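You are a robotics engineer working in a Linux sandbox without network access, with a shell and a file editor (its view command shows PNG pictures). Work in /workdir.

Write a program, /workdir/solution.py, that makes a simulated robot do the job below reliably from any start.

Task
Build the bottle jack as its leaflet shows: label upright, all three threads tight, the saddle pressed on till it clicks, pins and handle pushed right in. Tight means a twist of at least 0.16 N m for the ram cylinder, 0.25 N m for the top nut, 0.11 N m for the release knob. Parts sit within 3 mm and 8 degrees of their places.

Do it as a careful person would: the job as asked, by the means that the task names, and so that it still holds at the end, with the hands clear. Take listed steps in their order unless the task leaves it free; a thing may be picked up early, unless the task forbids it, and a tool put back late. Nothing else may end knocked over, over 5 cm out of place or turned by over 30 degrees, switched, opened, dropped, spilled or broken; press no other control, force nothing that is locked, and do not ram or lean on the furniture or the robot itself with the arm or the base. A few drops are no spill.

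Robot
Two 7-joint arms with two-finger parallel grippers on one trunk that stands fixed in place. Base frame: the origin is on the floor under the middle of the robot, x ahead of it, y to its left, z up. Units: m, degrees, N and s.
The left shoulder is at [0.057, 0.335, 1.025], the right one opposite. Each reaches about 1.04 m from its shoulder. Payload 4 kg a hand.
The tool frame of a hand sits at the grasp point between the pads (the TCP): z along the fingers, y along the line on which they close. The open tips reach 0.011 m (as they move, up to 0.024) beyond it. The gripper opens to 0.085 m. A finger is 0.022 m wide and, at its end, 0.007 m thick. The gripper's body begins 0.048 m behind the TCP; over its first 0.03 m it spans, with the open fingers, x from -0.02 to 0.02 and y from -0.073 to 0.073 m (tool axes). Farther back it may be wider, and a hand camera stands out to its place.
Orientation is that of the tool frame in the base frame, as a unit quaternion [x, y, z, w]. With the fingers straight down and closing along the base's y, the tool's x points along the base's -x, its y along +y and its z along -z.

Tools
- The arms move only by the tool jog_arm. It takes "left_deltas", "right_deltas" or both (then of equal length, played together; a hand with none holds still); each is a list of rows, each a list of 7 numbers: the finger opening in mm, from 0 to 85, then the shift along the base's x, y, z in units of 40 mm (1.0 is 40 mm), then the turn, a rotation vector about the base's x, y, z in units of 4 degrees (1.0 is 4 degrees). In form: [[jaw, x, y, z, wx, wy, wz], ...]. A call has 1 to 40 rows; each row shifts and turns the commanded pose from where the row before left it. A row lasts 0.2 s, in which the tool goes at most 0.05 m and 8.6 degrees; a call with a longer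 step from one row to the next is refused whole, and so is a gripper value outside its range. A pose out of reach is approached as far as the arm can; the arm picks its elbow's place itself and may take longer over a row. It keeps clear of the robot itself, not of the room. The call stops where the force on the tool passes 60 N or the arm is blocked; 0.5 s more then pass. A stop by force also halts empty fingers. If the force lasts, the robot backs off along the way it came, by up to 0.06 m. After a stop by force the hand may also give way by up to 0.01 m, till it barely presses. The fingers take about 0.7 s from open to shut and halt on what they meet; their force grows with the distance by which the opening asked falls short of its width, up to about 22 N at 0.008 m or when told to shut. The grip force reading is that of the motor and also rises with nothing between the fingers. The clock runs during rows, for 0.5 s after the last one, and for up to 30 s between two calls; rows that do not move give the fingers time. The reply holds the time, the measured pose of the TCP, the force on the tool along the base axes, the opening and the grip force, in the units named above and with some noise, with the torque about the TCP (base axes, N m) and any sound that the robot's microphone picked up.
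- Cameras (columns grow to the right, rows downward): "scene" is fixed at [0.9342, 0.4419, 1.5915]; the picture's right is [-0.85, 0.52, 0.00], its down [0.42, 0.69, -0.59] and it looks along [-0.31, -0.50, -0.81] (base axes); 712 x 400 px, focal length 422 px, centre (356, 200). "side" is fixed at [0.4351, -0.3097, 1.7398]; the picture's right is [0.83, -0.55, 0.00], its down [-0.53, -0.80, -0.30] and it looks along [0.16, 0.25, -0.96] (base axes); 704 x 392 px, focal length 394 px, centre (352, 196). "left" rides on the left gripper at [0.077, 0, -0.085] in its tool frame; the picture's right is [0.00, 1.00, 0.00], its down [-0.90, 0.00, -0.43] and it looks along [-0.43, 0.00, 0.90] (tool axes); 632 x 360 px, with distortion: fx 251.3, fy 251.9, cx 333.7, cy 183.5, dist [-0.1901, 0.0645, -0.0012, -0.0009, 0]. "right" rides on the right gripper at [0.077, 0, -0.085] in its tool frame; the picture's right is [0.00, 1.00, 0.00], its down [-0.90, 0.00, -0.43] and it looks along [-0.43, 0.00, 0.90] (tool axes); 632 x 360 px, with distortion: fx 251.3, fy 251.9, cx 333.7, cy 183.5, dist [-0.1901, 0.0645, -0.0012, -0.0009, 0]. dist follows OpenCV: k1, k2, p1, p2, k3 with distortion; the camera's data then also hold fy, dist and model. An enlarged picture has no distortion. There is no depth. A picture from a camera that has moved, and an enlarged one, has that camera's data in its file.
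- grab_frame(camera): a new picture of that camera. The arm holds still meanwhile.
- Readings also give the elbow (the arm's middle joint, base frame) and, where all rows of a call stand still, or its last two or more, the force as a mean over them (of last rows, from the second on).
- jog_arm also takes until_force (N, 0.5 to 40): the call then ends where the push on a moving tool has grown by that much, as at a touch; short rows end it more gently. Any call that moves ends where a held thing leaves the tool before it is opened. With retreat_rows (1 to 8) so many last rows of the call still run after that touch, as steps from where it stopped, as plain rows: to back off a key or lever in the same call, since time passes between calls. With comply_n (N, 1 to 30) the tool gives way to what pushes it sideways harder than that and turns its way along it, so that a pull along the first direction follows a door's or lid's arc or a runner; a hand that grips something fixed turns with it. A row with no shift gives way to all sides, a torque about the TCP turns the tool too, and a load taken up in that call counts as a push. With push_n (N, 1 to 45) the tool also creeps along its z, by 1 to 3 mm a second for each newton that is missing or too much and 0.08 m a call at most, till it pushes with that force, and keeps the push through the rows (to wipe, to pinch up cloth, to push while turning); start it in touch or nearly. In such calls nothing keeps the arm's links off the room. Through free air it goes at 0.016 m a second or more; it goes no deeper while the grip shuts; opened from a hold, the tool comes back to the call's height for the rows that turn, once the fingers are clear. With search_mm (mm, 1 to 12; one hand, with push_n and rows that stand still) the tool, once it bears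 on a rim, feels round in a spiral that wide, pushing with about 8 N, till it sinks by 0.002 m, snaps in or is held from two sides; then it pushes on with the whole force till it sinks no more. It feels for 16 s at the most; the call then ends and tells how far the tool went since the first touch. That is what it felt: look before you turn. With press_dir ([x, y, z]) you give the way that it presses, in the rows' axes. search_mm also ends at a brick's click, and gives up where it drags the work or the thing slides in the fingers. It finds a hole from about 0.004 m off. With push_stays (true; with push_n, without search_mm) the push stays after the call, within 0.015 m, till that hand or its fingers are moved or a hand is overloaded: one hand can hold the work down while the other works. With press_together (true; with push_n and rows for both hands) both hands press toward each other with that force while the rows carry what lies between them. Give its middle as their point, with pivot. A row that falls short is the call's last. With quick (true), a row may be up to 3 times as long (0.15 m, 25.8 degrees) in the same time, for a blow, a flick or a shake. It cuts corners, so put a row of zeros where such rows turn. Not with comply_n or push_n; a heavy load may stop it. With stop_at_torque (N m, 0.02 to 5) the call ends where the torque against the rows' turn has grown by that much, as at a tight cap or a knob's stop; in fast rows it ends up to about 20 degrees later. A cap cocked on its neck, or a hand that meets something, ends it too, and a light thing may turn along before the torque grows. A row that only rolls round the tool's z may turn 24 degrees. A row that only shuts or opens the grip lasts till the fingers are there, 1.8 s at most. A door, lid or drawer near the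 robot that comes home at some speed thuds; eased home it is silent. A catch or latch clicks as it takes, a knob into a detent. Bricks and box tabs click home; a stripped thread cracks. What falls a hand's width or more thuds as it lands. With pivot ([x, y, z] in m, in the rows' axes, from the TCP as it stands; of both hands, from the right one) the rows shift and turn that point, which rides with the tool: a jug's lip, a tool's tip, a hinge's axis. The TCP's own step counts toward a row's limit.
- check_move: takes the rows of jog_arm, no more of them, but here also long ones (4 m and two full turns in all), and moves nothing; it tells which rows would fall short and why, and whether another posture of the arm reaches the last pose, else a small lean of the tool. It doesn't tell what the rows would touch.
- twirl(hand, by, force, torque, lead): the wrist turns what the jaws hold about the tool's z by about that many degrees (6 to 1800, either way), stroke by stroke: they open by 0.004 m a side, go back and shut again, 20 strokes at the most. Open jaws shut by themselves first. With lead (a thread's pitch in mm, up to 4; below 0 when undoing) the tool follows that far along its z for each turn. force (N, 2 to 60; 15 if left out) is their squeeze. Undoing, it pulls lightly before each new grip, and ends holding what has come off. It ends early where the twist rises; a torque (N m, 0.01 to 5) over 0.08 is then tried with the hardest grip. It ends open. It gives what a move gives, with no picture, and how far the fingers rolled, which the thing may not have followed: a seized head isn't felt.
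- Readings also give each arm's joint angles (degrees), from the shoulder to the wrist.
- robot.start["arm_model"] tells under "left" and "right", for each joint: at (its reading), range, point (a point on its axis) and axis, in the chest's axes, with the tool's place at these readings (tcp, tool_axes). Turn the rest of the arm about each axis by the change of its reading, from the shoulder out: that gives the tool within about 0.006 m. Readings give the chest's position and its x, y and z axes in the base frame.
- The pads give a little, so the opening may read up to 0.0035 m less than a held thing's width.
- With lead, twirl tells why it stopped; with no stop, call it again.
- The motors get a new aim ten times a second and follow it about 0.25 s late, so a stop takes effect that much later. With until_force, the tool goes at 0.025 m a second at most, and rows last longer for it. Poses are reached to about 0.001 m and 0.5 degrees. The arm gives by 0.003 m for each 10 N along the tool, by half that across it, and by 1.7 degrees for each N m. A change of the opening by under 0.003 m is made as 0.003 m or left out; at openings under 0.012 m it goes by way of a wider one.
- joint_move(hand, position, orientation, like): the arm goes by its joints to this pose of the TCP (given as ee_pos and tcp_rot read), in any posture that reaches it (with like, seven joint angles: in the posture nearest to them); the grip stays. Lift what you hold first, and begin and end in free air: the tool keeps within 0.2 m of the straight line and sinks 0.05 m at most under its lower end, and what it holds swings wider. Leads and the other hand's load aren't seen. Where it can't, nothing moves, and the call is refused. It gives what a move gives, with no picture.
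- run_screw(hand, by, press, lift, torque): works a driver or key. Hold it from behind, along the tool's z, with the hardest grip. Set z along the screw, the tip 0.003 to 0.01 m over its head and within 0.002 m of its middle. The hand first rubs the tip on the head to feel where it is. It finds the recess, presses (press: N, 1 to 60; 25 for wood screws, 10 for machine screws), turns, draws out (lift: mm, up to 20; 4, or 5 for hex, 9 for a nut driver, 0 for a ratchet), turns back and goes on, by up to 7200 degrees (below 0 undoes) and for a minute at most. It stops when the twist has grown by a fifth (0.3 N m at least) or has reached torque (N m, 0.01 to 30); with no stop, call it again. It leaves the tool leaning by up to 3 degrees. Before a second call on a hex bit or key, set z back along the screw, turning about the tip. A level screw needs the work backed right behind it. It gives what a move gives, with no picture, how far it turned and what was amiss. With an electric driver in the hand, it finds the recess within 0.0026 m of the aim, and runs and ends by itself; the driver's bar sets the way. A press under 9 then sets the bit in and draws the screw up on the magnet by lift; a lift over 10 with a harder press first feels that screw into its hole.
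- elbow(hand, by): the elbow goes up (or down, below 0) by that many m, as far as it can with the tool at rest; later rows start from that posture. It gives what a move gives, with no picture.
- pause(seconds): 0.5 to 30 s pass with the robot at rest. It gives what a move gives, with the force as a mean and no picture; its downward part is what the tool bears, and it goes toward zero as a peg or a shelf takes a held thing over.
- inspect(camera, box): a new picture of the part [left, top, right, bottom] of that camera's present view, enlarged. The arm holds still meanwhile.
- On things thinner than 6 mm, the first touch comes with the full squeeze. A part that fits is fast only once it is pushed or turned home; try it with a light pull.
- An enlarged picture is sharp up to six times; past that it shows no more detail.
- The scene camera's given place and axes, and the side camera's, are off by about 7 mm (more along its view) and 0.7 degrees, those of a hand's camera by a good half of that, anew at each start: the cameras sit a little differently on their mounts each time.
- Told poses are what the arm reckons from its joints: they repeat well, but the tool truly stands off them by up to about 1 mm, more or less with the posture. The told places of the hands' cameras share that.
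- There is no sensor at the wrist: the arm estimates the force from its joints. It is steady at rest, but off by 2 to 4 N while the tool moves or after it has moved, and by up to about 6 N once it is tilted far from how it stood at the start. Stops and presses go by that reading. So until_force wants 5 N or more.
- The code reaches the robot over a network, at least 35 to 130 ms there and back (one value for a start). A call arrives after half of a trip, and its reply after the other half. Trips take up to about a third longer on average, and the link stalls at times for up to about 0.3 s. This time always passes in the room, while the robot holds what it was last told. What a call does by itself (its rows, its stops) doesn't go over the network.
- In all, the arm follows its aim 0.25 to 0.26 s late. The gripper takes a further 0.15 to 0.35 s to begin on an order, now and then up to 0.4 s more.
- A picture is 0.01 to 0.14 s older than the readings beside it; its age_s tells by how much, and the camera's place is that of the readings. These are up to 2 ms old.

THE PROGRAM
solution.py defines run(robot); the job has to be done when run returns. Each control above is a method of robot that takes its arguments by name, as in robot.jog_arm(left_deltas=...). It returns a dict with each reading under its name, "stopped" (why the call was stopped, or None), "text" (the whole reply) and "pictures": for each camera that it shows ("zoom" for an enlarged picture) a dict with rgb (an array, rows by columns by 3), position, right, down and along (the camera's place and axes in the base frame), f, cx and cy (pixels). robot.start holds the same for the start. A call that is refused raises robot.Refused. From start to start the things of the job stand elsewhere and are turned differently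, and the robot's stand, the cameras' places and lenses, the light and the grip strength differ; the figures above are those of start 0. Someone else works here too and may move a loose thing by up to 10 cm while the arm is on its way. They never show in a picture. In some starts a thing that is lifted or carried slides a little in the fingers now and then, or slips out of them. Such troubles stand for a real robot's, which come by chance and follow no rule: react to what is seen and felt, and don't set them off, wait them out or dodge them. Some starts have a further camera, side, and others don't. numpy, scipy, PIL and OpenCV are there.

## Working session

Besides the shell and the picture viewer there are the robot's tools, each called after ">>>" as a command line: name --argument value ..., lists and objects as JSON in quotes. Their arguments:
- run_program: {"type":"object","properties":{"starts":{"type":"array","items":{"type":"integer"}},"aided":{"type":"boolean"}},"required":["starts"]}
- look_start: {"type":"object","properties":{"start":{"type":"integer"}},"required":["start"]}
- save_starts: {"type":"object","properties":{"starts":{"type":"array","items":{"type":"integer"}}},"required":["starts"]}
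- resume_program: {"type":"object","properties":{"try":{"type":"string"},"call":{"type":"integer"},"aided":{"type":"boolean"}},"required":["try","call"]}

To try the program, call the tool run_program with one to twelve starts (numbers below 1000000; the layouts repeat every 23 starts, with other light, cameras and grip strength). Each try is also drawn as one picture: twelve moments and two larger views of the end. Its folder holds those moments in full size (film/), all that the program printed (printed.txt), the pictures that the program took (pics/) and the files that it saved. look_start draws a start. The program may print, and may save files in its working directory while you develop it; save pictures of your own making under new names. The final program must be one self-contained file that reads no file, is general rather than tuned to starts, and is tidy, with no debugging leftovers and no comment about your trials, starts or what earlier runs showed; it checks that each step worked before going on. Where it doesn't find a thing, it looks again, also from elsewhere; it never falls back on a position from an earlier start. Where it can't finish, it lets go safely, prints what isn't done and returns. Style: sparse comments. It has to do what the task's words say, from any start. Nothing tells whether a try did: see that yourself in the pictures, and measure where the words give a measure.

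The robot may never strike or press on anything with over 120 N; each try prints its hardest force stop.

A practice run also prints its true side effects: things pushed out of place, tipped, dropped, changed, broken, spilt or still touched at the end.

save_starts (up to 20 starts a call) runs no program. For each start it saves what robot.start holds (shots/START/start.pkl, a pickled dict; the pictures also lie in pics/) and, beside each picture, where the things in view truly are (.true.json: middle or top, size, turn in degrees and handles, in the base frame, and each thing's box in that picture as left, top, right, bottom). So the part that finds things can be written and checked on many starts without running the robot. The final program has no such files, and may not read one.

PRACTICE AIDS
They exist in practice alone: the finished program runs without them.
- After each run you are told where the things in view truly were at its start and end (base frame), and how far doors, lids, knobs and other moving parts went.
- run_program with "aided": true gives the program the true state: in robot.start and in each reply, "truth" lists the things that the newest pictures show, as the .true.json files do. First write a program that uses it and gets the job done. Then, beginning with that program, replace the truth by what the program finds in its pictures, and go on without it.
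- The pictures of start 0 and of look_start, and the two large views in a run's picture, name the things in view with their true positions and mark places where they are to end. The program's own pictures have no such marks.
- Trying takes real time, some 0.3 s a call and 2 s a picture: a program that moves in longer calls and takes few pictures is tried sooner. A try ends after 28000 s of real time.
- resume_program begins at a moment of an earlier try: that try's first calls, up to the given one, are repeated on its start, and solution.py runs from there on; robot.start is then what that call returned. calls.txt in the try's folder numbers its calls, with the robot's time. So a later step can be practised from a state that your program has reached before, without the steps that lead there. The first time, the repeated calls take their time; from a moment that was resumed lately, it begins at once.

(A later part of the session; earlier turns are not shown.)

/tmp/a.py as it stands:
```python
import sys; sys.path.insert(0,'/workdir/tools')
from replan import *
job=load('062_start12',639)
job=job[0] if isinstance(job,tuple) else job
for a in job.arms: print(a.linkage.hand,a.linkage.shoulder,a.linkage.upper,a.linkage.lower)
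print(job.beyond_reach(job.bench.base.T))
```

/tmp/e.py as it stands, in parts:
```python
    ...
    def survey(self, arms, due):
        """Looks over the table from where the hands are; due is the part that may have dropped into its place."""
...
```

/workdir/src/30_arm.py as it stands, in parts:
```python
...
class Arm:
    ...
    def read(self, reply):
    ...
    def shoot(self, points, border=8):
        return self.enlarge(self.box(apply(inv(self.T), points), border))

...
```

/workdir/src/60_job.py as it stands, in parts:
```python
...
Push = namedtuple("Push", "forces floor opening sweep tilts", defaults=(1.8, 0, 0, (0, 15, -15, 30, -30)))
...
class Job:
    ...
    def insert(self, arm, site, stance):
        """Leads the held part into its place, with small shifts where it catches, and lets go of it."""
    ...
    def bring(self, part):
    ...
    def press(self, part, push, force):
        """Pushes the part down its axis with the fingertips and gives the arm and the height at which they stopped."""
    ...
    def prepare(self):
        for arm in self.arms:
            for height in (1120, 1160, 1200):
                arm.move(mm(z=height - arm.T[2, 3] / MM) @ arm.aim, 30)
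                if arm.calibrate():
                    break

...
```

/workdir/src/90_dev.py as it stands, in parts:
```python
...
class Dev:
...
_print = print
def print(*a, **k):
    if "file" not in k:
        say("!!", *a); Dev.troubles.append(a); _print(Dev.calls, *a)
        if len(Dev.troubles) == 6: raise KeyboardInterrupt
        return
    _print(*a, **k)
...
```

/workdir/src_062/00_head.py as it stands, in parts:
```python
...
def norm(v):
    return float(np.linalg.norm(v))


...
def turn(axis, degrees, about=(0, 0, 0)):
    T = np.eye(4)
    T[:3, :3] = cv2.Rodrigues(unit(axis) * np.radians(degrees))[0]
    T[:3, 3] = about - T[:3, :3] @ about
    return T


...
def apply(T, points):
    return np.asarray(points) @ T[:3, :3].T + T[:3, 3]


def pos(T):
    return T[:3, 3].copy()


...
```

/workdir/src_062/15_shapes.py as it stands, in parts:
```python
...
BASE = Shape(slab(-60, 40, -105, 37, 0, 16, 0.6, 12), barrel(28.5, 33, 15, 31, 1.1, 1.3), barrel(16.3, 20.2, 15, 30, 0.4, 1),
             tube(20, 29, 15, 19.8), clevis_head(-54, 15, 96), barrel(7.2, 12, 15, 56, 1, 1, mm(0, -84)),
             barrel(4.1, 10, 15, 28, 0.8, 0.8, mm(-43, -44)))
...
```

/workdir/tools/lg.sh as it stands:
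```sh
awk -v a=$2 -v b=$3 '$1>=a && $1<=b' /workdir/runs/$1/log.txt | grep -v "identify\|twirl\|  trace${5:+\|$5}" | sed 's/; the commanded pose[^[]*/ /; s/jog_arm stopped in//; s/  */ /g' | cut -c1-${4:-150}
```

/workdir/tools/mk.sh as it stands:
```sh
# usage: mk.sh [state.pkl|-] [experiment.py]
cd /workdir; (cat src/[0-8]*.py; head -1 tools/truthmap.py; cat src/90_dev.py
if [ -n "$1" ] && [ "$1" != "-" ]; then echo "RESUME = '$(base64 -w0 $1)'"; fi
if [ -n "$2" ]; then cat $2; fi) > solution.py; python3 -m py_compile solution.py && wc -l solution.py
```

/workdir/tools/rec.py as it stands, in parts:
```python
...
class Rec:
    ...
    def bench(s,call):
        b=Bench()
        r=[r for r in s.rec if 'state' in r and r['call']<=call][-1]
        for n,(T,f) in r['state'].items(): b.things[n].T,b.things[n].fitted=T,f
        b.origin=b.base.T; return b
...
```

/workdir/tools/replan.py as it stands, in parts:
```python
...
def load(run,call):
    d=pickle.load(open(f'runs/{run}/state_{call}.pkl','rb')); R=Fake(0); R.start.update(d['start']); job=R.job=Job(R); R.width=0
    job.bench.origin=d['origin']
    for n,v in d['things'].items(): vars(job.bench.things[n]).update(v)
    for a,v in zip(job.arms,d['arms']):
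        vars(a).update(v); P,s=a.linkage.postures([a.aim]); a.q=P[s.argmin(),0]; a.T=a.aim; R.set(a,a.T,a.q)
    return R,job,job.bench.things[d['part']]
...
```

```bash
cd /workdir && export OMP_NUM_THREADS=1 && sh tools/lg.sh 063_start8 0 600 200 " base\|squeeze"; grep "  trace" runs/063_start8/log.txt; sed -i 's/job=job\[0\]/job=job[1]/' /tmp/a.py; python3 /tmp/a.py
```

```text
 194 0 INSTALL O-ring
 194 0 finish
 202 432 row 19 (left hand): touch [] [[-1.9, -0.3, 1.2]]
 205 435 bear 25 [1.1] 3 [1.6 -1.0 -1.4][1 -1 8] [-0.5 0.1 0.0][1 0 1]
 207 439 press O-ring 25 8.2
 209 439 height O-ring 8.0 e[-1.5 1. -0.2] y150 t2
 209 439 INSTALL ram cylinder
 209 439 PLAN ram cylinder to goal left tilt 30/60 w31.8 cost 2.8 0s
 214 447 spot ram cylinder s0.59/0.59x10 moved [ 0.9 0.2 -0. ] e[-0.8 -0.4 -0.2] y-12 t90
 227 470 load ram cylinder True s0.54/0.54x14 slid [-0. 0. 0.] [-0.1 0.3 0.2] e[-0.7 -0. 0.2] y75 t180
 229 470 place s0.63/0.63x1 [-0.2 0.4 -0.1] [0. 0. 0.]
 241 490 load ram cylinder True s0.51/0.51x14 slid [ 0.2 -0.1 0.2] [ 0.1 -0.6 0. ] e[-0.5 -0.3 -0.1] y117 t90
 242 493 let go at [-215.3 19.8 1.7] F [-2.4 -1.6 -0.5]
 244 497 PLAN ram cylinder to goal left tilt 45/45 w31.8 cost 2.7 0s
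 252 510 spot ram cylinder s0.65/0.65x10 moved [ 0.9 3.1 -0. ] e[ 0.1 0.2 -0.2] y90 t90
 266 535 load ram cylinder True s0.63/0.67x2 slid [-0.2 0. 0.1] [-0.2 1.3 0.2] e[0.2 0.1 0.1] y46 t1
 268 535 place s0.6/0.6x1 [ 0. 0.1 -0. ] [0. 0. 0.]
 269 538 row 10 (left hand): touch [] [[0.1, 1.0, -0.8]]
 275 544 load ram cylinder True s0.62/0.64x14 slid [-0.1 -0. 0.1] [0. 0.5 0. ] e[ 0. -0.4 0.1] y46 t0
 277 544 place s0.59/0.59x1 [-0.1 0.2 -0. ] [0. 0. 0.]
 278 548 row 11 (left hand): touch [] [[0.3, -0.9, -3.5]]
 283 551 load ram cylinder True s0.65/0.67x2 slid [-0.2 0. 0.1] [0. 0.2 0. ] e[-0.1 0. 0.1] y46 t1
 285 551 place s0.55/0.55x1 [-0.2 0.3 -0.1] [0. 0. 0.]
 286 555 row 13 (left hand): touch [] [[1.9, -1.4, -0.3]]
 286 555 let go at [0.4 1. 4.9] F [ 1.9 -1.4 -0.3]
 288 558 finish
 298 574 height ram cylinder -0.0 s0.56/0.56x3 e[ 0.1 -0.2 -5. ] y45 t0
 307 697 height ram cylinder -2.1 s0.52/0.52x2 e[-0.2 0.4 -2.1] y47 t0
 307 697 INSTALL oil tank
 307 697 PLAN oil tank to goal right tilt 15/15 w55.6 cost 0.6 0s
 322 735 spot oil tank s0.03/0.05x10 
 322 735 !! oil tank: the oil tank is not where it was seen
 352 760 label -89 True True
 352 760 survey 12s missing []
 352 760 PLAN oil tank to goal right tilt 15/15 w55.6 cost 0.4 0s
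 362 787 spot oil tank s0.74/0.74x1 moved [ 0.8 0.2 -0. ] e[-0.1 0.1 -0. ] y-179 t0
 378 817 load oil tank True s0.58/0.58x14 slid [-0.3 0.2 -0. ] [-0.2 -0.2 0. ] e[-0.2 0.3 0.1] y-90 t0
 380 817 place s0.74/0.74x1 [0.1 0.1 0. ] [0. 0. 0.]
 381 824 row 30 (right hand): touch [] [[-0.5, 0.3, -1.0]]
 392 837 bear 28 [9.2] 11 [-1.8 1.4 -9.7][-4 5 23] [0.8 0.1 -8.5][0 -1 -4]
 392 837 let go at [1.1 0.5 1.7] F [-0.8 -0.7 -5.3]
 394 841 finish
 402 853 height oil tank 5.7 s0.61/0.61x3 e[ 0.1 -0.8 -3.5] y-94 t2
 416 880 height oil tank 5.8 s0.59/0.59x3 e[-0. 0.6 -3.4] y-94 t2
 417 880 label 0 True True
 455 946 bear 28 [] 20 [0.6 -0.4 -37.9][0 -1 29] [0.4 0.1 -37.8][1 -4 0]
 463 955 height oil tank -3.5 s0.52/0.54x3 e[ 2.5 -2. -5.7] y-95 t4
 479 992 height oil tank 1.7 s0.69/0.7x3 e[-1.1 -0.3 -0.6] y-95 t4
 480 992 label -5 True True
 517 1056 bear 28 [] 20 [0.7 -0.7 -35.2][0 0 28] [0.6 -0.1 -35.0][3 -3 2]
 526 1066 height oil tank 0.0 s0.67/0.67x3 e[ 0.1 -0.7 -1.2] y-91 t2
 542 1102 height oil tank 0.5 s0.69/0.69x3 e[-1. 0.5 -0.7] y-91 t2
 543 1102 label -1 True True
 205   435    trace [0.7 -0.6 -0.7][1 -1 4] [1.6 -1.0 -1.4][1 -1 8] [-0.5 0.1 0.0][1 0 1]
 392   837    trace [0.0 0.5 -0.1][-2 -1 6] [-0.3 0.4 -0.2][-2 0 10] [-0.8 1.2 -0.6][-4 -1 14] [-1.2 1.6 -0.9][-4 0 18] [-1.1 2.7 -1.9][-5 1 21] [-1.2 2.6 -2.4][-5 2 21] [-1.5 2.5 -3.8][-5 4 22] [-1.3 2.2 -6.4][-6 3 22] [-1.3 1.8 -7.9][-6 4 22] [-1.8 1.4 -9.7][-4 5 23] [0.8 0.1 -8.5][0 -1 -4]
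 455   946    trace [0.1 -0.1 -0.4][-1 1 5] [-0.3 -0.2 -0.7][-3 1 10] [-0.6 -0.3 -0.9][-4 2 16] [-0.4 -0.1 -3.7][-5 2 18] [-2.0 -0.1 -7.6][-6 2 17] [-2.4 0.2 -11.4][-6 1 18] [-1.4 -0.1 -14.5][-6 1 20] [-0.9 0.0 -16.7][-5 0 20] [-1.0 -0.2 -19.1][-2 -1 20] [-0.4 0.2 -21.9][-2 0 19] [-0.2 0.4 -26.5][-1 0 16] [0.7 0.3 -28.4][-1 1 18] [0.9 0.0 -31.4][0 -1 18] [0.4 -0.3 -34.9][0 -1 18] [0.4 -0.2 -37.8][2 -3 19] [0.5 -0.3 -37.8][0 -1 24] [0.5 -0.4 -37.8][0 0 25] [0.6 -0.4 -37.8][1 -1 27] [0.6 -0.4 -37.9][0 -1 29] [0.4 0.1 -37.8][1 -4 0]
 517  1056    trace [0.5 0.1 -0.1][-1 1 6] [0.6 0.0 -0.2][-1 1 10] [1.2 0.6 -0.6][-1 1 15] [1.9 0.2 -2.2][2 0 18] [1.7 0.1 -5.3][5 -1 18] [1.4 -0.1 -8.2][3 -1 19] [1.2 -0.5 -10.9][4 -1 19] [1.0 -0.2 -13.6][2 -2 19] [1.0 -0.4 -17.1][4 0 20] [1.1 -0.3 -19.8][2 -2 20] [0.9 -0.6 -21.8][3 -1 20] [0.6 -0.4 -25.2][2 -1 21] [0.7 -0.6 -27.6][3 -1 20] [0.9 -0.7 -30.2][2 -1 20] [0.8 -0.6 -32.9][2 0 21] [0.5 -0.5 -34.4][2 -2 21] [0.6 -0.7 -35.1][2 -1 24] [0.7 -0.7 -35.1][1 -1 26] [0.7 -0.7 -35.2][0 0 28] [0.6 -0.1 -35.0][3 -3 2]
0.3095001779324027 [0.06  0.33  1.025] 0.4207662046628218 0.31435036867107025
0.3094999845202995 [ 0.06  -0.33   1.025] 0.4207493727991445 0.3143886044863271
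0.0002545751388346451
```

```bash
cd /workdir && export OMP_NUM_THREADS=1 && cat > /tmp/a.py <<'E'
import sys,glob,pickle,os,numpy as np
sys.path.insert(0,'/workdir/tools')
from rec import *
for d in sorted(glob.glob('runs/0[3-6]*_*')):
    if not os.path.exists(d+'/rec.pkl') or not os.path.exists(d+'/log.txt'): continue
    log=open(d+'/log.txt').read().split('\n')
    i=[k for k,l in enumerate(log) if 'load O-ring' in l]
    if not i: continue
    j=[l for l in log[i[-1]:] if 'let go' in l]
    if not j: continue
    c=int(j[0].split()[0])
    try: rec=pickle.load(open(d+'/rec.pkl','rb'))
    except Exception: continue
    for r in rec:
        if r['kind']=='shot' and r['call']>c:
            t={x['name']:x for x in r['truth']}
            if 'tank o-ring' in t and 'jack base' in t:
                o,b=t['tank o-ring'],t['jack base']
                print(d[5:],r['call']-c,'h',round((o['centre'][2]-0.7618)*1000,1),'tilt',o['tilt'],'yaw',round((o['yaw']-b['yaw'])%360,1),round((o['yaw']-b['yaw'])%15,1),round((o['yaw']-b['yaw'])%22.5,1),j[0].split('at')[1], log[i[-1]].split('slid')[1]); break
E
python3 /tmp/a.py | sed 's/  */ /g'
```

```text
047_start4 3 h -0.8 tilt 0 yaw 271.0 1.0 1.0 [ 0.2 0.2 20.1] F [-1. -0.2 1. ] [ 0. 0. -0.] [ 0. 0.1 -0. ] e[-0.3 -0.3 -0.3] y179 t1
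056_start1 3 h -0.8 tilt 0 yaw 254.0 14.0 6.5 [-0.4 -0.2 16.2] F [ 0.2 -0.1 1.4] [ 0.3 -0.1 0.2] [-0.1 -0.4 0.8] e[-0.4 -0.7 0.4] y165 t1
056_start11 3 h 3.2 tilt 10 yaw 241.0 1.0 16.0 [-0.6 0.1 16.1] F [-0.5 -0.5 -0.2] [-0.9 0. -0.3] [-0.7 -0.5 0.9] e[1.4 0.7 0.4] y149 t0
056_start14 3 h 3.2 tilt 8 yaw 253.0 13.0 5.5 [-0.1 -0. 16. ] F [1. 0.7 1.1] [ 1. -0.7 -0.3] [ 1. -1.4 3. ] e[ 0.2 -0.7 -0.7] y163 t3
056_start8 3 h 9.2 tilt 1 yaw 240.0 0.0 15.0 [-0.1 0.2 16.4] F [-1.8 -0.6 1. ] [-0.1 -0.3 -0. ] [ 0.5 -0.3 0.3] e[-0.6 -0.1 0.1] y149 t1
057_start0 3 h -0.8 tilt 0 yaw 237.0 12.0 12.0 [-1. -0.4 15.3] F [-1.6 1.9 0. ] [-0.3 0.1 -0.3] [-0.6 -0.2 0.3] e[-0.3 0.9 -0.1] y155 t1
057_start1 3 h 9.2 tilt 1 yaw 255.0 0.0 7.5 [ 0.8 -0.4 15.8] F [-0.3 0.4 1.7] [0.4 0. 0.3] [-0.2 -0.4 0.8] e[-0. 0.9 0.2] y165 t1
057_start11 3 h -0.8 tilt 0 yaw 239.0 14.0 14.0 [-0.7 -0.2 15.7] F [ 0.5 0.1 -1.3] [-1.1 -0.6 0.3] [ 1.1 -0.4 1.8] e[-0.1 1. -0. ] y149 t3
057_start14 3 h -0.8 tilt 0 yaw 253.0 13.0 5.5 [ 0.8 -0.5 15.6] F [1.2 0.7 0.1] [ 1. -0.5 -0.1] [ 0.4 -0.9 2.5] e[0.3 0.2 0.2] y162 t2
057_start20 3 h -0.8 tilt 0 yaw 240.0 0.0 15.0 [ 0.9 -0.3 16.1] F [-0.7 0.6 2.5] [ 0.6 -0.3 -0.1] [0.5 0.3 0.7] e[0.4 0.9 0.5] y154 t1
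057_start3 3 h 4.2 tilt 10 yaw 252.0 12.0 4.5 [ 1.1 -0.3 15.8] F [ 0.3 1.8 -0.5] [ 1.4 -0.4 -0. ] [ 0.4 -0.8 2.9] e[-0.4 -0.2 0.7] y162 t3
057_start8 3 h 8.2 tilt 2 yaw 240.0 0.0 15.0 [ 1.1 -0.3 15.5] F [-2.1 -0.7 -0.1] [-0.2 0. 0.1] [-0.1 -0.2 -0.2] e[-1.2 0.4 0.1] y150 t0
062_start10 9 h 4.2 tilt 10 yaw 239.0 14.0 14.0 [-0. -0.4 15.7] F [-2.2 -0.8 0.6] [ 0.1 -0. 0.1] [ 0.3 -0. -0. ] e[-0.5 0. -0. ] y152 t1
062_start12 7 h 3.2 tilt 10 yaw 269.0 14.0 21.5 [ 0. -0.1 15.8] F [ 0.5 0.4 -0.7] [ 0.4 -0.1 -0.1] [ 0.2 -1. 1.4] e[-0.6 0.2 -0.2] y-179 t2
062_start9 9 h 2.2 tilt 7 yaw 238.0 13.0 13.0 [ 0.3 0.2 15.4] F [-0.3 0.2 0.4] [-0.8 -0.1 -0.3] [-0.6 -0.5 0.9] e[ 0.4 1.1 -0.3] y153 t1
```

```bash
cd /workdir && cat > exp/t4.py <<'E'
def EXPERIMENT(job):
    ring = job.bench.things["O-ring"]
    k = int(abs(job.arms[0].T[0, 3]) * 1e4) % 4
    ring.goal = ring.goal @ turn(Z, (7.5, 5, 7.5, 9.5)[k])
    job.prepare(); job.survey(ring); job.bring(ring)
    def tell(arm):
        arm.shoot(apply(job.bench.base.T, BASE.hull))
        t = {x["name"]: x for x in Dev.now}; o, b = t["tank o-ring"], t["jack base"]
        _print("h", round((o["centre"][2] - 0.7618) * 1000, 1), "tilt", o["tilt"], "yaw", (o["yaw"] - b["yaw"]) % 360, (o["yaw"] - b["yaw"]) % 15)
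    arm = min(job.arms, key=lambda arm: norm(pos(arm.T) - ring.centre)); tell(arm)
    if Dev.now and [x for x in Dev.now if x["name"] == "tank o-ring"][0]["centre"][2] > 0.763:
        arm, r = job.press(ring, Push((25,), 6.5, 44), 25); tell(arm)
E
sh tools/mk.sh - exp/t4.py
```

```text
2157 solution.py
```

>>> run_program --starts '[1,3,8,9,10,11,12,14]' --aided true

```text
start 1: the program ran to its end; ended at 163 s after 118 calls; force stops 0; side effects: none; picture: runs/064_start1/film.png
truly, at the start (base frame, m): tank o-ring middle [0.482, 0.096, 0.769], turned -90.0 degrees; oil tank middle [0.69, -0.12, 0.79], turned -2.0 degrees; jack ram middle [0.582, 0.193, 0.82], turned -90.0 degrees; wiper ring middle [0.494, 0.191, 0.769], turned -90.0 degrees; pump plunger middle [0.629, -0.276, 0.786], turned -83.0 degrees; pump lever middle [0.416, -0.133, 0.753], turned 113.0 degrees; clevis pin middle [0.509, -0.296, 0.775], turned -83.0 degrees; clevis pin middle [0.516, -0.353, 0.775], turned -83.0 degrees; jack handle middle [0.608, -0.411, 0.778], turned 7.0 degrees; ram cylinder middle [0.672, -0.017, 0.756], turned -56.0 degrees; top nut middle [0.558, 0.287, 0.753], turned 10.0 degrees; jack saddle middle [0.688, -0.269, 0.758], turned -83.0 degrees; release knob middle [0.672, -0.192, 0.753], turned -62.0 degrees; jack parts board middle [0.574, 0.141, 0.755], turned -90.0 degrees; jack parts board middle [0.6, -0.347, 0.759], turned -83.0 degrees; o-ring carton middle [0.459, 0.376, 0.75], turned -4.0 degrees
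truly, at the end (base frame, m): tank o-ring middle [0.6, -0.056, 0.765], turned -129.0 degrees; oil tank middle [0.69, -0.12, 0.79], turned -2.0 degrees; jack ram middle [0.582, 0.193, 0.82], turned -90.0 degrees; wiper ring middle [0.494, 0.191, 0.769], turned -90.0 degrees; pump plunger middle [0.629, -0.276, 0.786], turned -83.0 degrees; pump lever middle [0.416, -0.133, 0.753], turned 113.0 degrees; clevis pin middle [0.509, -0.296, 0.775], turned -83.0 degrees; clevis pin middle [0.516, -0.353, 0.775], turned -83.0 degrees; jack handle middle [0.608, -0.411, 0.778], turned 7.0 degrees; ram cylinder middle [0.672, -0.017, 0.756], turned -56.0 degrees; top nut middle [0.558, 0.287, 0.753], turned 10.0 degrees; jack saddle middle [0.688, -0.269, 0.758], turned -83.0 degrees; release knob middle [0.672, -0.192, 0.753], turned -62.0 degrees; jack base middle [0.589, -0.09, 0.788], turned -90.0 degrees; jack parts board middle [0.574, 0.141, 0.755], turned -90.0 degrees; bottle jack leaflet middle [0.856, -0.132, 0.873], turned -90.0 degrees
truly, parts that move: seal kit box inner wall turns from 90 (shut) to 0 (open) degrees: -0 at the start, -0 to -0 on the way, -0 at the end; seal kit box left front ear turns from 90 (shut) to 0 (open) degrees: -0 at the start, -0 to -0 on the way, -0 at the end; seal kit box left side turns from 90 (shut) to 0 (open) degrees: 0 at the start, 0 to 0 on the way, 0 at the end
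h 4.2 tilt 10 yaw 322.0 7.0
h 3.2 tilt 8 yaw 321.0 6.0
done 0 calls 118 clock 163 real 243

start 3: the program ran to its end; ended at 135 s after 99 calls; force stops 0; side effects: none; picture: runs/064_start3/film.png
truly, at the start (base frame, m): tank o-ring middle [0.512, 0.177, 0.769], turned -86.0 degrees; oil tank middle [0.625, 0.386, 0.79], turned -123.0 degrees; jack ram middle [0.605, 0.281, 0.82], turned -86.0 degrees; wiper ring middle [0.518, 0.273, 0.769], turned -86.0 degrees; pump plunger middle [0.615, -0.169, 0.786], turned -104.0 degrees; pump lever middle [0.705, 0.038, 0.753], turned -56.0 degrees; clevis pin middle [0.496, -0.143, 0.775], turned -104.0 degrees; clevis pin middle [0.482, -0.2, 0.775], turned -104.0 degrees; jack handle middle [0.547, -0.286, 0.778], turned -14.0 degrees; ram cylinder middle [0.437, 0.054, 0.756], turned -136.0 degrees; top nut middle [0.604, 0.188, 0.771], turned -86.0 degrees; jack saddle middle [0.71, -0.056, 0.75], turned 171.0 degrees; release knob middle [0.426, -0.056, 0.753], turned 135.0 degrees; jack parts board middle [0.563, -0.224, 0.759], turned -104.0 degrees; jack parts board middle [0.601, 0.228, 0.755], turned -86.0 degrees; paste tin middle [0.559, 0.476, 0.749], turned -90.0 degrees
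truly, at the end (base frame, m): tank o-ring middle [0.599, 0.043, 0.761], turned -158.0 degrees; oil tank middle [0.625, 0.386, 0.79], turned -123.0 degrees; jack ram middle [0.605, 0.281, 0.82], turned -86.0 degrees; wiper ring middle [0.517, 0.273, 0.769], turned -86.0 degrees; pump plunger middle [0.615, -0.169, 0.786], turned -104.0 degrees; pump lever middle [0.705, 0.038, 0.753], turned -56.0 degrees; clevis pin middle [0.496, -0.143, 0.775], turned -104.0 degrees; clevis pin middle [0.482, -0.2, 0.775], turned -104.0 degrees; jack handle middle [0.547, -0.286, 0.778], turned -14.0 degrees; ram cylinder middle [0.437, 0.054, 0.756], turned -136.0 degrees; top nut middle [0.604, 0.189, 0.771], turned -86.0 degrees; jack saddle middle [0.71, -0.056, 0.75], turned 171.0 degrees; release knob middle [0.426, -0.056, 0.753], turned 135.0 degrees; jack base middle [0.589, 0.01, 0.788], turned -90.0 degrees; jack parts board middle [0.601, 0.229, 0.755], turned -86.0 degrees; jack parts board middle [0.563, -0.224, 0.759], turned -104.0 degrees
truly, parts that move: seal kit box left front ear turns from 90 (shut) to 0 (open) degrees: -0 at the start, -0 to -0 on the way, -0 at the end
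h -0.8 tilt 0 yaw 292.0 7.0
done 0 calls 99 clock 135 real 222

start 8: the program ran to its end; ended at 144 s after 102 calls; force stops 0; side effects: none; picture: runs/064_start8/film.png
truly, at the start (base frame, m): tank o-ring middle [0.465, 0.191, 0.769], turned -96.0 degrees; oil tank middle [0.696, -0.006, 0.79], turned -179.0 degrees; jack ram middle [0.575, 0.276, 0.82], turned -96.0 degrees; wiper ring middle [0.487, 0.284, 0.769], turned -96.0 degrees; pump plunger middle [0.6, -0.177, 0.786], turned -88.0 degrees; pump lever middle [0.407, -0.05, 0.753], turned -65.0 degrees; clevis pin middle [0.479, -0.185, 0.775], turned -88.0 degrees; clevis pin middle [0.481, -0.243, 0.775], turned -88.0 degrees; jack handle middle [0.566, -0.309, 0.778], turned 2.0 degrees; ram cylinder middle [0.647, 0.382, 0.756], turned -12.0 degrees; top nut middle [0.557, 0.185, 0.771], turned -96.0 degrees; jack saddle middle [0.623, -0.107, 0.75], turned -88.0 degrees; release knob middle [0.68, -0.077, 0.753], turned -46.0 degrees; jack parts board middle [0.564, -0.244, 0.759], turned -88.0 degrees; jack base middle [0.589, 0.01, 0.788], turned -90.0 degrees; paste tin middle [0.559, 0.476, 0.749], turned -90.0 degrees
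truly, at the end (base frame, m): tank o-ring middle [0.599, 0.043, 0.761], turned -142.0 degrees; oil tank middle [0.696, -0.006, 0.79], turned -179.0 degrees; jack ram middle [0.575, 0.276, 0.82], turned -97.0 degrees; wiper ring middle [0.488, 0.284, 0.769], turned -97.0 degrees; pump plunger middle [0.6, -0.177, 0.786], turned -88.0 degrees; pump lever middle [0.407, -0.05, 0.753], turned -65.0 degrees; clevis pin middle [0.479, -0.185, 0.775], turned -88.0 degrees; clevis pin middle [0.481, -0.243, 0.775], turned -88.0 degrees; jack handle middle [0.566, -0.309, 0.778], turned 2.0 degrees; ram cylinder middle [0.647, 0.382, 0.756], turned -12.0 degrees; top nut middle [0.557, 0.185, 0.771], turned -97.0 degrees; jack saddle middle [0.623, -0.107, 0.75], turned -88.0 degrees; release knob middle [0.68, -0.077, 0.753], turned -46.0 degrees; jack base middle [0.589, 0.01, 0.788], turned -90.0 degrees; jack parts board middle [0.561, 0.225, 0.755], turned -97.0 degrees; jack parts board middle [0.564, -0.244, 0.759], turned -88.0 degrees
h -0.8 tilt 0 yaw 308.0 8.0
done 0 calls 102 clock 144 real 220

start 9: the program ran to its end; ended at 129 s after 97 calls; force stops 0; side effects: none; picture: runs/064_start9/film.png
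truly, at the start (base frame, m): tank o-ring middle [0.568, 0.179, 0.769], turned -83.0 degrees; oil tank middle [0.8, -0.076, 0.79], turned -170.0 degrees; jack ram middle [0.655, 0.288, 0.82], turned -83.0 degrees; wiper ring middle [0.568, 0.275, 0.769], turned -83.0 degrees; pump plunger middle [0.692, -0.244, 0.786], turned -83.0 degrees; pump lever middle [0.51, -0.097, 0.753], turned -106.0 degrees; clevis pin middle [0.572, -0.263, 0.775], turned -83.0 degrees; clevis pin middle [0.578, -0.32, 0.775], turned -83.0 degrees; jack handle middle [0.67, -0.379, 0.778], turned 7.0 degrees; ram cylinder middle [0.532, 0.083, 0.756], turned 18.0 degrees; top nut middle [0.659, 0.196, 0.771], turned -83.0 degrees; jack saddle middle [0.78, -0.148, 0.75], turned 180.0 degrees; release knob middle [0.581, -0.045, 0.753], turned -81.0 degrees; jack parts board middle [0.654, 0.236, 0.755], turned -83.0 degrees; o-ring carton middle [0.559, 0.426, 0.75], turned -4.0 degrees; jack base middle [0.689, -0.04, 0.788], turned -90.0 degrees
truly, at the end (base frame, m): tank o-ring middle [0.699, -0.006, 0.761], turned -173.0 degrees; oil tank middle [0.8, -0.076, 0.79], turned -170.0 degrees; jack ram middle [0.655, 0.288, 0.82], turned -83.0 degrees; wiper ring middle [0.568, 0.275, 0.769], turned -83.0 degrees; pump plunger middle [0.692, -0.244, 0.786], turned -83.0 degrees; pump lever middle [0.51, -0.097, 0.753], turned -106.0 degrees; clevis pin middle [0.572, -0.263, 0.775], turned -83.0 degrees; clevis pin middle [0.578, -0.32, 0.775], turned -83.0 degrees; jack handle middle [0.67, -0.379, 0.778], turned 7.0 degrees; ram cylinder middle [0.532, 0.083, 0.756], turned 18.0 degrees; top nut middle [0.659, 0.196, 0.771], turned -83.0 degrees; jack saddle middle [0.78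, -0.148, 0.75], turned 180.0 degrees; release knob middle [0.581, -0.045, 0.753], turned -81.0 degrees; jack base middle [0.689, -0.04, 0.788], turned -90.0 degrees; jack parts board middle [0.654, 0.236, 0.755], turned -83.0 degrees; bottle jack leaflet middle [0.953, -0.137, 0.873], turned -89.0 degrees
h -0.8 tilt 0 yaw 277.0 7.0
done 0 calls 97 clock 129 real 220

start 10: the program ran to its end; ended at 170 s after 121 calls; force stops 0; side effects: none; picture: runs/064_start10/film.png
truly, at the start (base frame, m): tank o-ring middle [0.627, 0.148, 0.769], turned -90.0 degrees; oil tank middle [0.807, 0.235, 0.808], turned -90.0 degrees; jack ram middle [0.727, 0.245, 0.82], turned -90.0 degrees; wiper ring middle [0.64, 0.243, 0.769], turned -90.0 degrees; pump plunger middle [0.701, -0.24, 0.786], turned -93.0 degrees; pump lever middle [0.54, -0.082, 0.753], turned -113.0 degrees; clevis pin middle [0.58, -0.238, 0.775], turned -93.0 degrees; clevis pin middle [0.577, -0.296, 0.775], turned -93.0 degrees; jack handle middle [0.657, -0.369, 0.778], turned -3.0 degrees; ram cylinder middle [0.694, 0.336, 0.755], turned 48.0 degrees; top nut middle [0.478, 0.051, 0.753], turned -165.0 degrees; jack saddle middle [0.837, -0.126, 0.75], turned -139.0 degrees; release knob middle [0.849, -0.217, 0.753], turned -115.0 degrees; jack base middle [0.689, -0.04, 0.788], turned -90.0 degrees; jack parts board middle [0.66, -0.304, 0.759], turned -93.0 degrees; jack parts board middle [0.719, 0.193, 0.755], turned -90.0 degrees
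truly, at the end (base frame, m): tank o-ring middle [0.7, -0.006, 0.765], turned -176.0 degrees; oil tank middle [0.808, 0.235, 0.808], turned -90.0 degrees; jack ram middle [0.728, 0.245, 0.82], turned -90.0 degrees; wiper ring middle [0.64, 0.244, 0.769], turned -90.0 degrees; pump plunger middle [0.701, -0.24, 0.786], turned -93.0 degrees; pump lever middle [0.54, -0.082, 0.753], turned -113.0 degrees; clevis pin middle [0.58, -0.238, 0.775], turned -93.0 degrees; clevis pin middle [0.577, -0.296, 0.775], turned -93.0 degrees; jack handle middle [0.657, -0.369, 0.778], turned -3.0 degrees; ram cylinder middle [0.694, 0.336, 0.755], turned 48.0 degrees; top nut middle [0.478, 0.051, 0.753], turned -165.0 degrees; jack saddle middle [0.837, -0.126, 0.75], turned -139.0 degrees; release knob middle [0.849, -0.217, 0.753], turned -115.0 degrees; jack base middle [0.689, -0.04, 0.788], turned -90.0 degrees; jack parts board middle [0.72, 0.193, 0.755], turned -90.0 degrees; jack parts board middle [0.66, -0.304, 0.759], turned -93.0 degrees
truly, parts that move: seal kit box wall top turns from 90 (shut) to 0 (open) degrees: -0 at the start, -0 to -0 on the way, -0 at the end; seal kit box inner wall turns from 90 (shut) to 0 (open) degrees: -0 at the start, -0 to -0 on the way, -0 at the end; seal kit box front wall turns from 90 (shut) to 0 (open) degrees: -0 at the start, -0 to -0 on the way, -0 at the end; seal kit box left front ear turns from 90 (shut) to 0 (open) degrees: -0 at the start, -0 to -0 on the way, -0 at the end; seal kit box left side turns from 90 (shut) to 0 (open) degrees: 0 at the start, 0 to 0 on the way, 0 at the end
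h 4.2 tilt 10 yaw 274.0 4.0
h 3.2 tilt 9 yaw 274.0 4.0
done 0 calls 121 clock 169 real 258

start 11: the program ran to its end; ended at 166 s after 122 calls; force stops 0; side effects: none; picture: runs/064_start11/film.png
truly, at the start (base frame, m): tank o-ring middle [0.487, 0.054, 0.769], turned -93.0 degrees; oil tank middle [0.657, 0.282, 0.79], turned -170.0 degrees; jack ram middle [0.592, 0.146, 0.82], turned -93.0 degrees; wiper ring middle [0.505, 0.148, 0.769], turned -93.0 degrees; pump plunger middle [0.611, -0.296, 0.786], turned -85.0 degrees; pump lever middle [0.553, -0.336, 0.771], turned -85.0 degrees; clevis pin middle [0.491, -0.311, 0.775], turned -85.0 degrees; clevis pin middle [0.496, -0.369, 0.775], turned -85.0 degrees; jack handle middle [0.586, -0.429, 0.778], turned 5.0 degrees; ram cylinder middle [0.762, -0.132, 0.756], turned 113.0 degrees; top nut middle [0.478, -0.072, 0.753], turned -84.0 degrees; jack saddle middle [0.671, -0.29, 0.758], turned -85.0 degrees; release knob middle [0.438, -0.184, 0.753], turned 152.0 degrees; jack parts board middle [0.582, 0.094, 0.755], turned -93.0 degrees; jack parts board middle [0.58, -0.365, 0.759], turned -85.0 degrees; jack base middle [0.639, -0.09, 0.788], turned -90.0 degrees
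truly, at the end (base frame, m): tank o-ring middle [0.65, -0.056, 0.765], turned -116.0 degrees; oil tank middle [0.657, 0.282, 0.79], turned -170.0 degrees; jack ram middle [0.593, 0.146, 0.82], turned -93.0 degrees; wiper ring middle [0.505, 0.149, 0.769], turned -93.0 degrees; pump plunger middle [0.611, -0.296, 0.786], turned -85.0 degrees; pump lever middle [0.553, -0.336, 0.771], turned -85.0 degrees; clevis pin middle [0.491, -0.311, 0.775], turned -85.0 degrees; clevis pin middle [0.496, -0.369, 0.775], turned -85.0 degrees; jack handle middle [0.586, -0.429, 0.778], turned 5.0 degrees; ram cylinder middle [0.762, -0.132, 0.756], turned 113.0 degrees; top nut middle [0.478, -0.072, 0.753], turned -84.0 degrees; jack saddle middle [0.671, -0.29, 0.758], turned -85.0 degrees; release knob middle [0.438, -0.184, 0.753], turned 152.0 degrees; jack base middle [0.639, -0.09, 0.788], turned -90.0 degrees; jack parts board middle [0.582, 0.094, 0.755], turned -93.0 degrees; bottle jack leaflet middle [0.945, -0.151, 0.873], turned -83.0 degrees
truly, parts that move: seal kit box left front ear turns from 90 (shut) to 0 (open) degrees: -0 at the start, -0 to -0 on the way, -0 at the end
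h 5.2 tilt 11 yaw 334.0 4.0
h 3.2 tilt 7 yaw 334.0 4.0
done 0 calls 122 clock 166 real 258

start 12: the program ran to its end; ended at 149 s after 111 calls; force stops 0; side effects: none; picture: runs/064_start12/film.png
truly, at the start (base frame, m): tank o-ring middle [0.592, 0.126, 0.769], turned -93.0 degrees; oil tank middle [0.739, 0.338, 0.79], turned 142.0 degrees; jack ram middle [0.697, 0.218, 0.82], turned -93.0 degrees; wiper ring middle [0.609, 0.22, 0.769], turned -93.0 degrees; pump plunger middle [0.729, -0.221, 0.786], turned -84.0 degrees; pump lever middle [0.559, -0.043, 0.753], turned 136.0 degrees; clevis pin middle [0.609, -0.237, 0.775], turned -84.0 degrees; clevis pin middle [0.615, -0.295, 0.775], turned -84.0 degrees; jack handle middle [0.705, -0.354, 0.778], turned 6.0 degrees; ram cylinder middle [0.776, 0.114, 0.805], turned -93.0 degrees; top nut middle [0.81, -0.008, 0.753], turned 68.0 degrees; jack saddle middle [0.852, -0.148, 0.75], turned -2.0 degrees; release knob middle [0.581, -0.117, 0.753], turned 13.0 degrees; jack parts board middle [0.698, -0.29, 0.759], turned -84.0 degrees; jack base middle [0.689, -0.04, 0.788], turned -90.0 degrees; o-ring carton middle [0.559, 0.426, 0.75], turned -4.0 degrees
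truly, at the end (base frame, m): tank o-ring middle [0.699, -0.007, 0.766], turned -173.0 degrees; oil tank middle [0.739, 0.338, 0.79], turned 142.0 degrees; jack ram middle [0.697, 0.218, 0.82], turned -93.0 degrees; wiper ring middle [0.609, 0.22, 0.769], turned -93.0 degrees; pump plunger middle [0.729, -0.221, 0.786], turned -84.0 degrees; pump lever middle [0.559, -0.043, 0.753], turned 136.0 degrees; clevis pin middle [0.609, -0.237, 0.775], turned -84.0 degrees; clevis pin middle [0.615, -0.295, 0.775], turned -84.0 degrees; jack handle middle [0.705, -0.354, 0.778], turned 6.0 degrees; ram cylinder middle [0.776, 0.115, 0.805], turned -93.0 degrees; top nut middle [0.81, -0.008, 0.753], turned 68.0 degrees; jack saddle middle [0.852, -0.148, 0.75], turned -2.0 degrees; release knob middle [0.581, -0.117, 0.753], turned 13.0 degrees; jack base middle [0.689, -0.04, 0.788], turned -90.0 degrees; jack parts board middle [0.686, 0.167, 0.755], turned -93.0 degrees; jack parts board middle [0.698, -0.29, 0.759], turned -84.0 degrees
h 4.2 tilt 12 yaw 277.0 7.0
h 4.2 tilt 11 yaw 277.0 7.0
done 0 calls 111 clock 149 real 234

start 14: the program ran to its end; ended at 134 s after 97 calls; force stops 0; side effects: none; picture: runs/064_start14/film.png
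truly, at the start (base frame, m): tank o-ring middle [0.53, 0.159, 0.769], turned -90.0 degrees; oil tank middle [0.697, 0.04, 0.79], turned -44.0 degrees; jack ram middle [0.63, 0.255, 0.82], turned -90.0 degrees; wiper ring middle [0.542, 0.254, 0.769], turned -90.0 degrees; pump plunger middle [0.575, -0.228, 0.786], turned -92.0 degrees; pump lever middle [0.395, 0.041, 0.753], turned 146.0 degrees; clevis pin middle [0.453, -0.227, 0.775], turned -92.0 degrees; clevis pin middle [0.451, -0.285, 0.775], turned -92.0 degrees; jack handle middle [0.532, -0.357, 0.778], turned -2.0 degrees; ram cylinder middle [0.706, -0.113, 0.756], turned -48.0 degrees; top nut middle [0.47, -0.123, 0.753], turned -128.0 degrees; jack saddle middle [0.635, -0.23, 0.758], turned -92.0 degrees; release knob middle [0.62, -0.142, 0.753], turned 12.0 degrees; jack parts board middle [0.622, 0.203, 0.755], turned -90.0 degrees; jack parts board middle [0.534, -0.292, 0.759], turned -92.0 degrees; jack base middle [0.589, -0.04, 0.788], turned -90.0 degrees
truly, at the end (base frame, m): tank o-ring middle [0.599, -0.007, 0.761], turned -145.0 degrees; oil tank middle [0.697, 0.04, 0.79], turned -44.0 degrees; jack ram middle [0.63, 0.255, 0.82], turned -90.0 degrees; wiper ring middle [0.542, 0.254, 0.769], turned -90.0 degrees; pump plunger middle [0.575, -0.228, 0.786], turned -92.0 degrees; pump lever middle [0.395, 0.041, 0.753], turned 146.0 degrees; clevis pin middle [0.453, -0.227, 0.775], turned -92.0 degrees; clevis pin middle [0.451, -0.285, 0.775], turned -92.0 degrees; jack handle middle [0.532, -0.357, 0.778], turned -2.0 degrees; ram cylinder middle [0.706, -0.113, 0.756], turned -48.0 degrees; top nut middle [0.47, -0.123, 0.753], turned -128.0 degrees; jack saddle middle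 [0.635, -0.23, 0.758], turned -92.0 degrees; release knob middle [0.62, -0.142, 0.753], turned 12.0 degrees; jack base middle [0.589, -0.04, 0.788], turned -90.0 degrees; jack parts board middle [0.622, 0.203, 0.755], turned -90.0 degrees; jack parts board middle [0.534, -0.292, 0.759], turned -92.0 degrees
h -0.8 tilt 0 yaw 305.0 5.0
done 0 calls 97 clock 134 real 210
```

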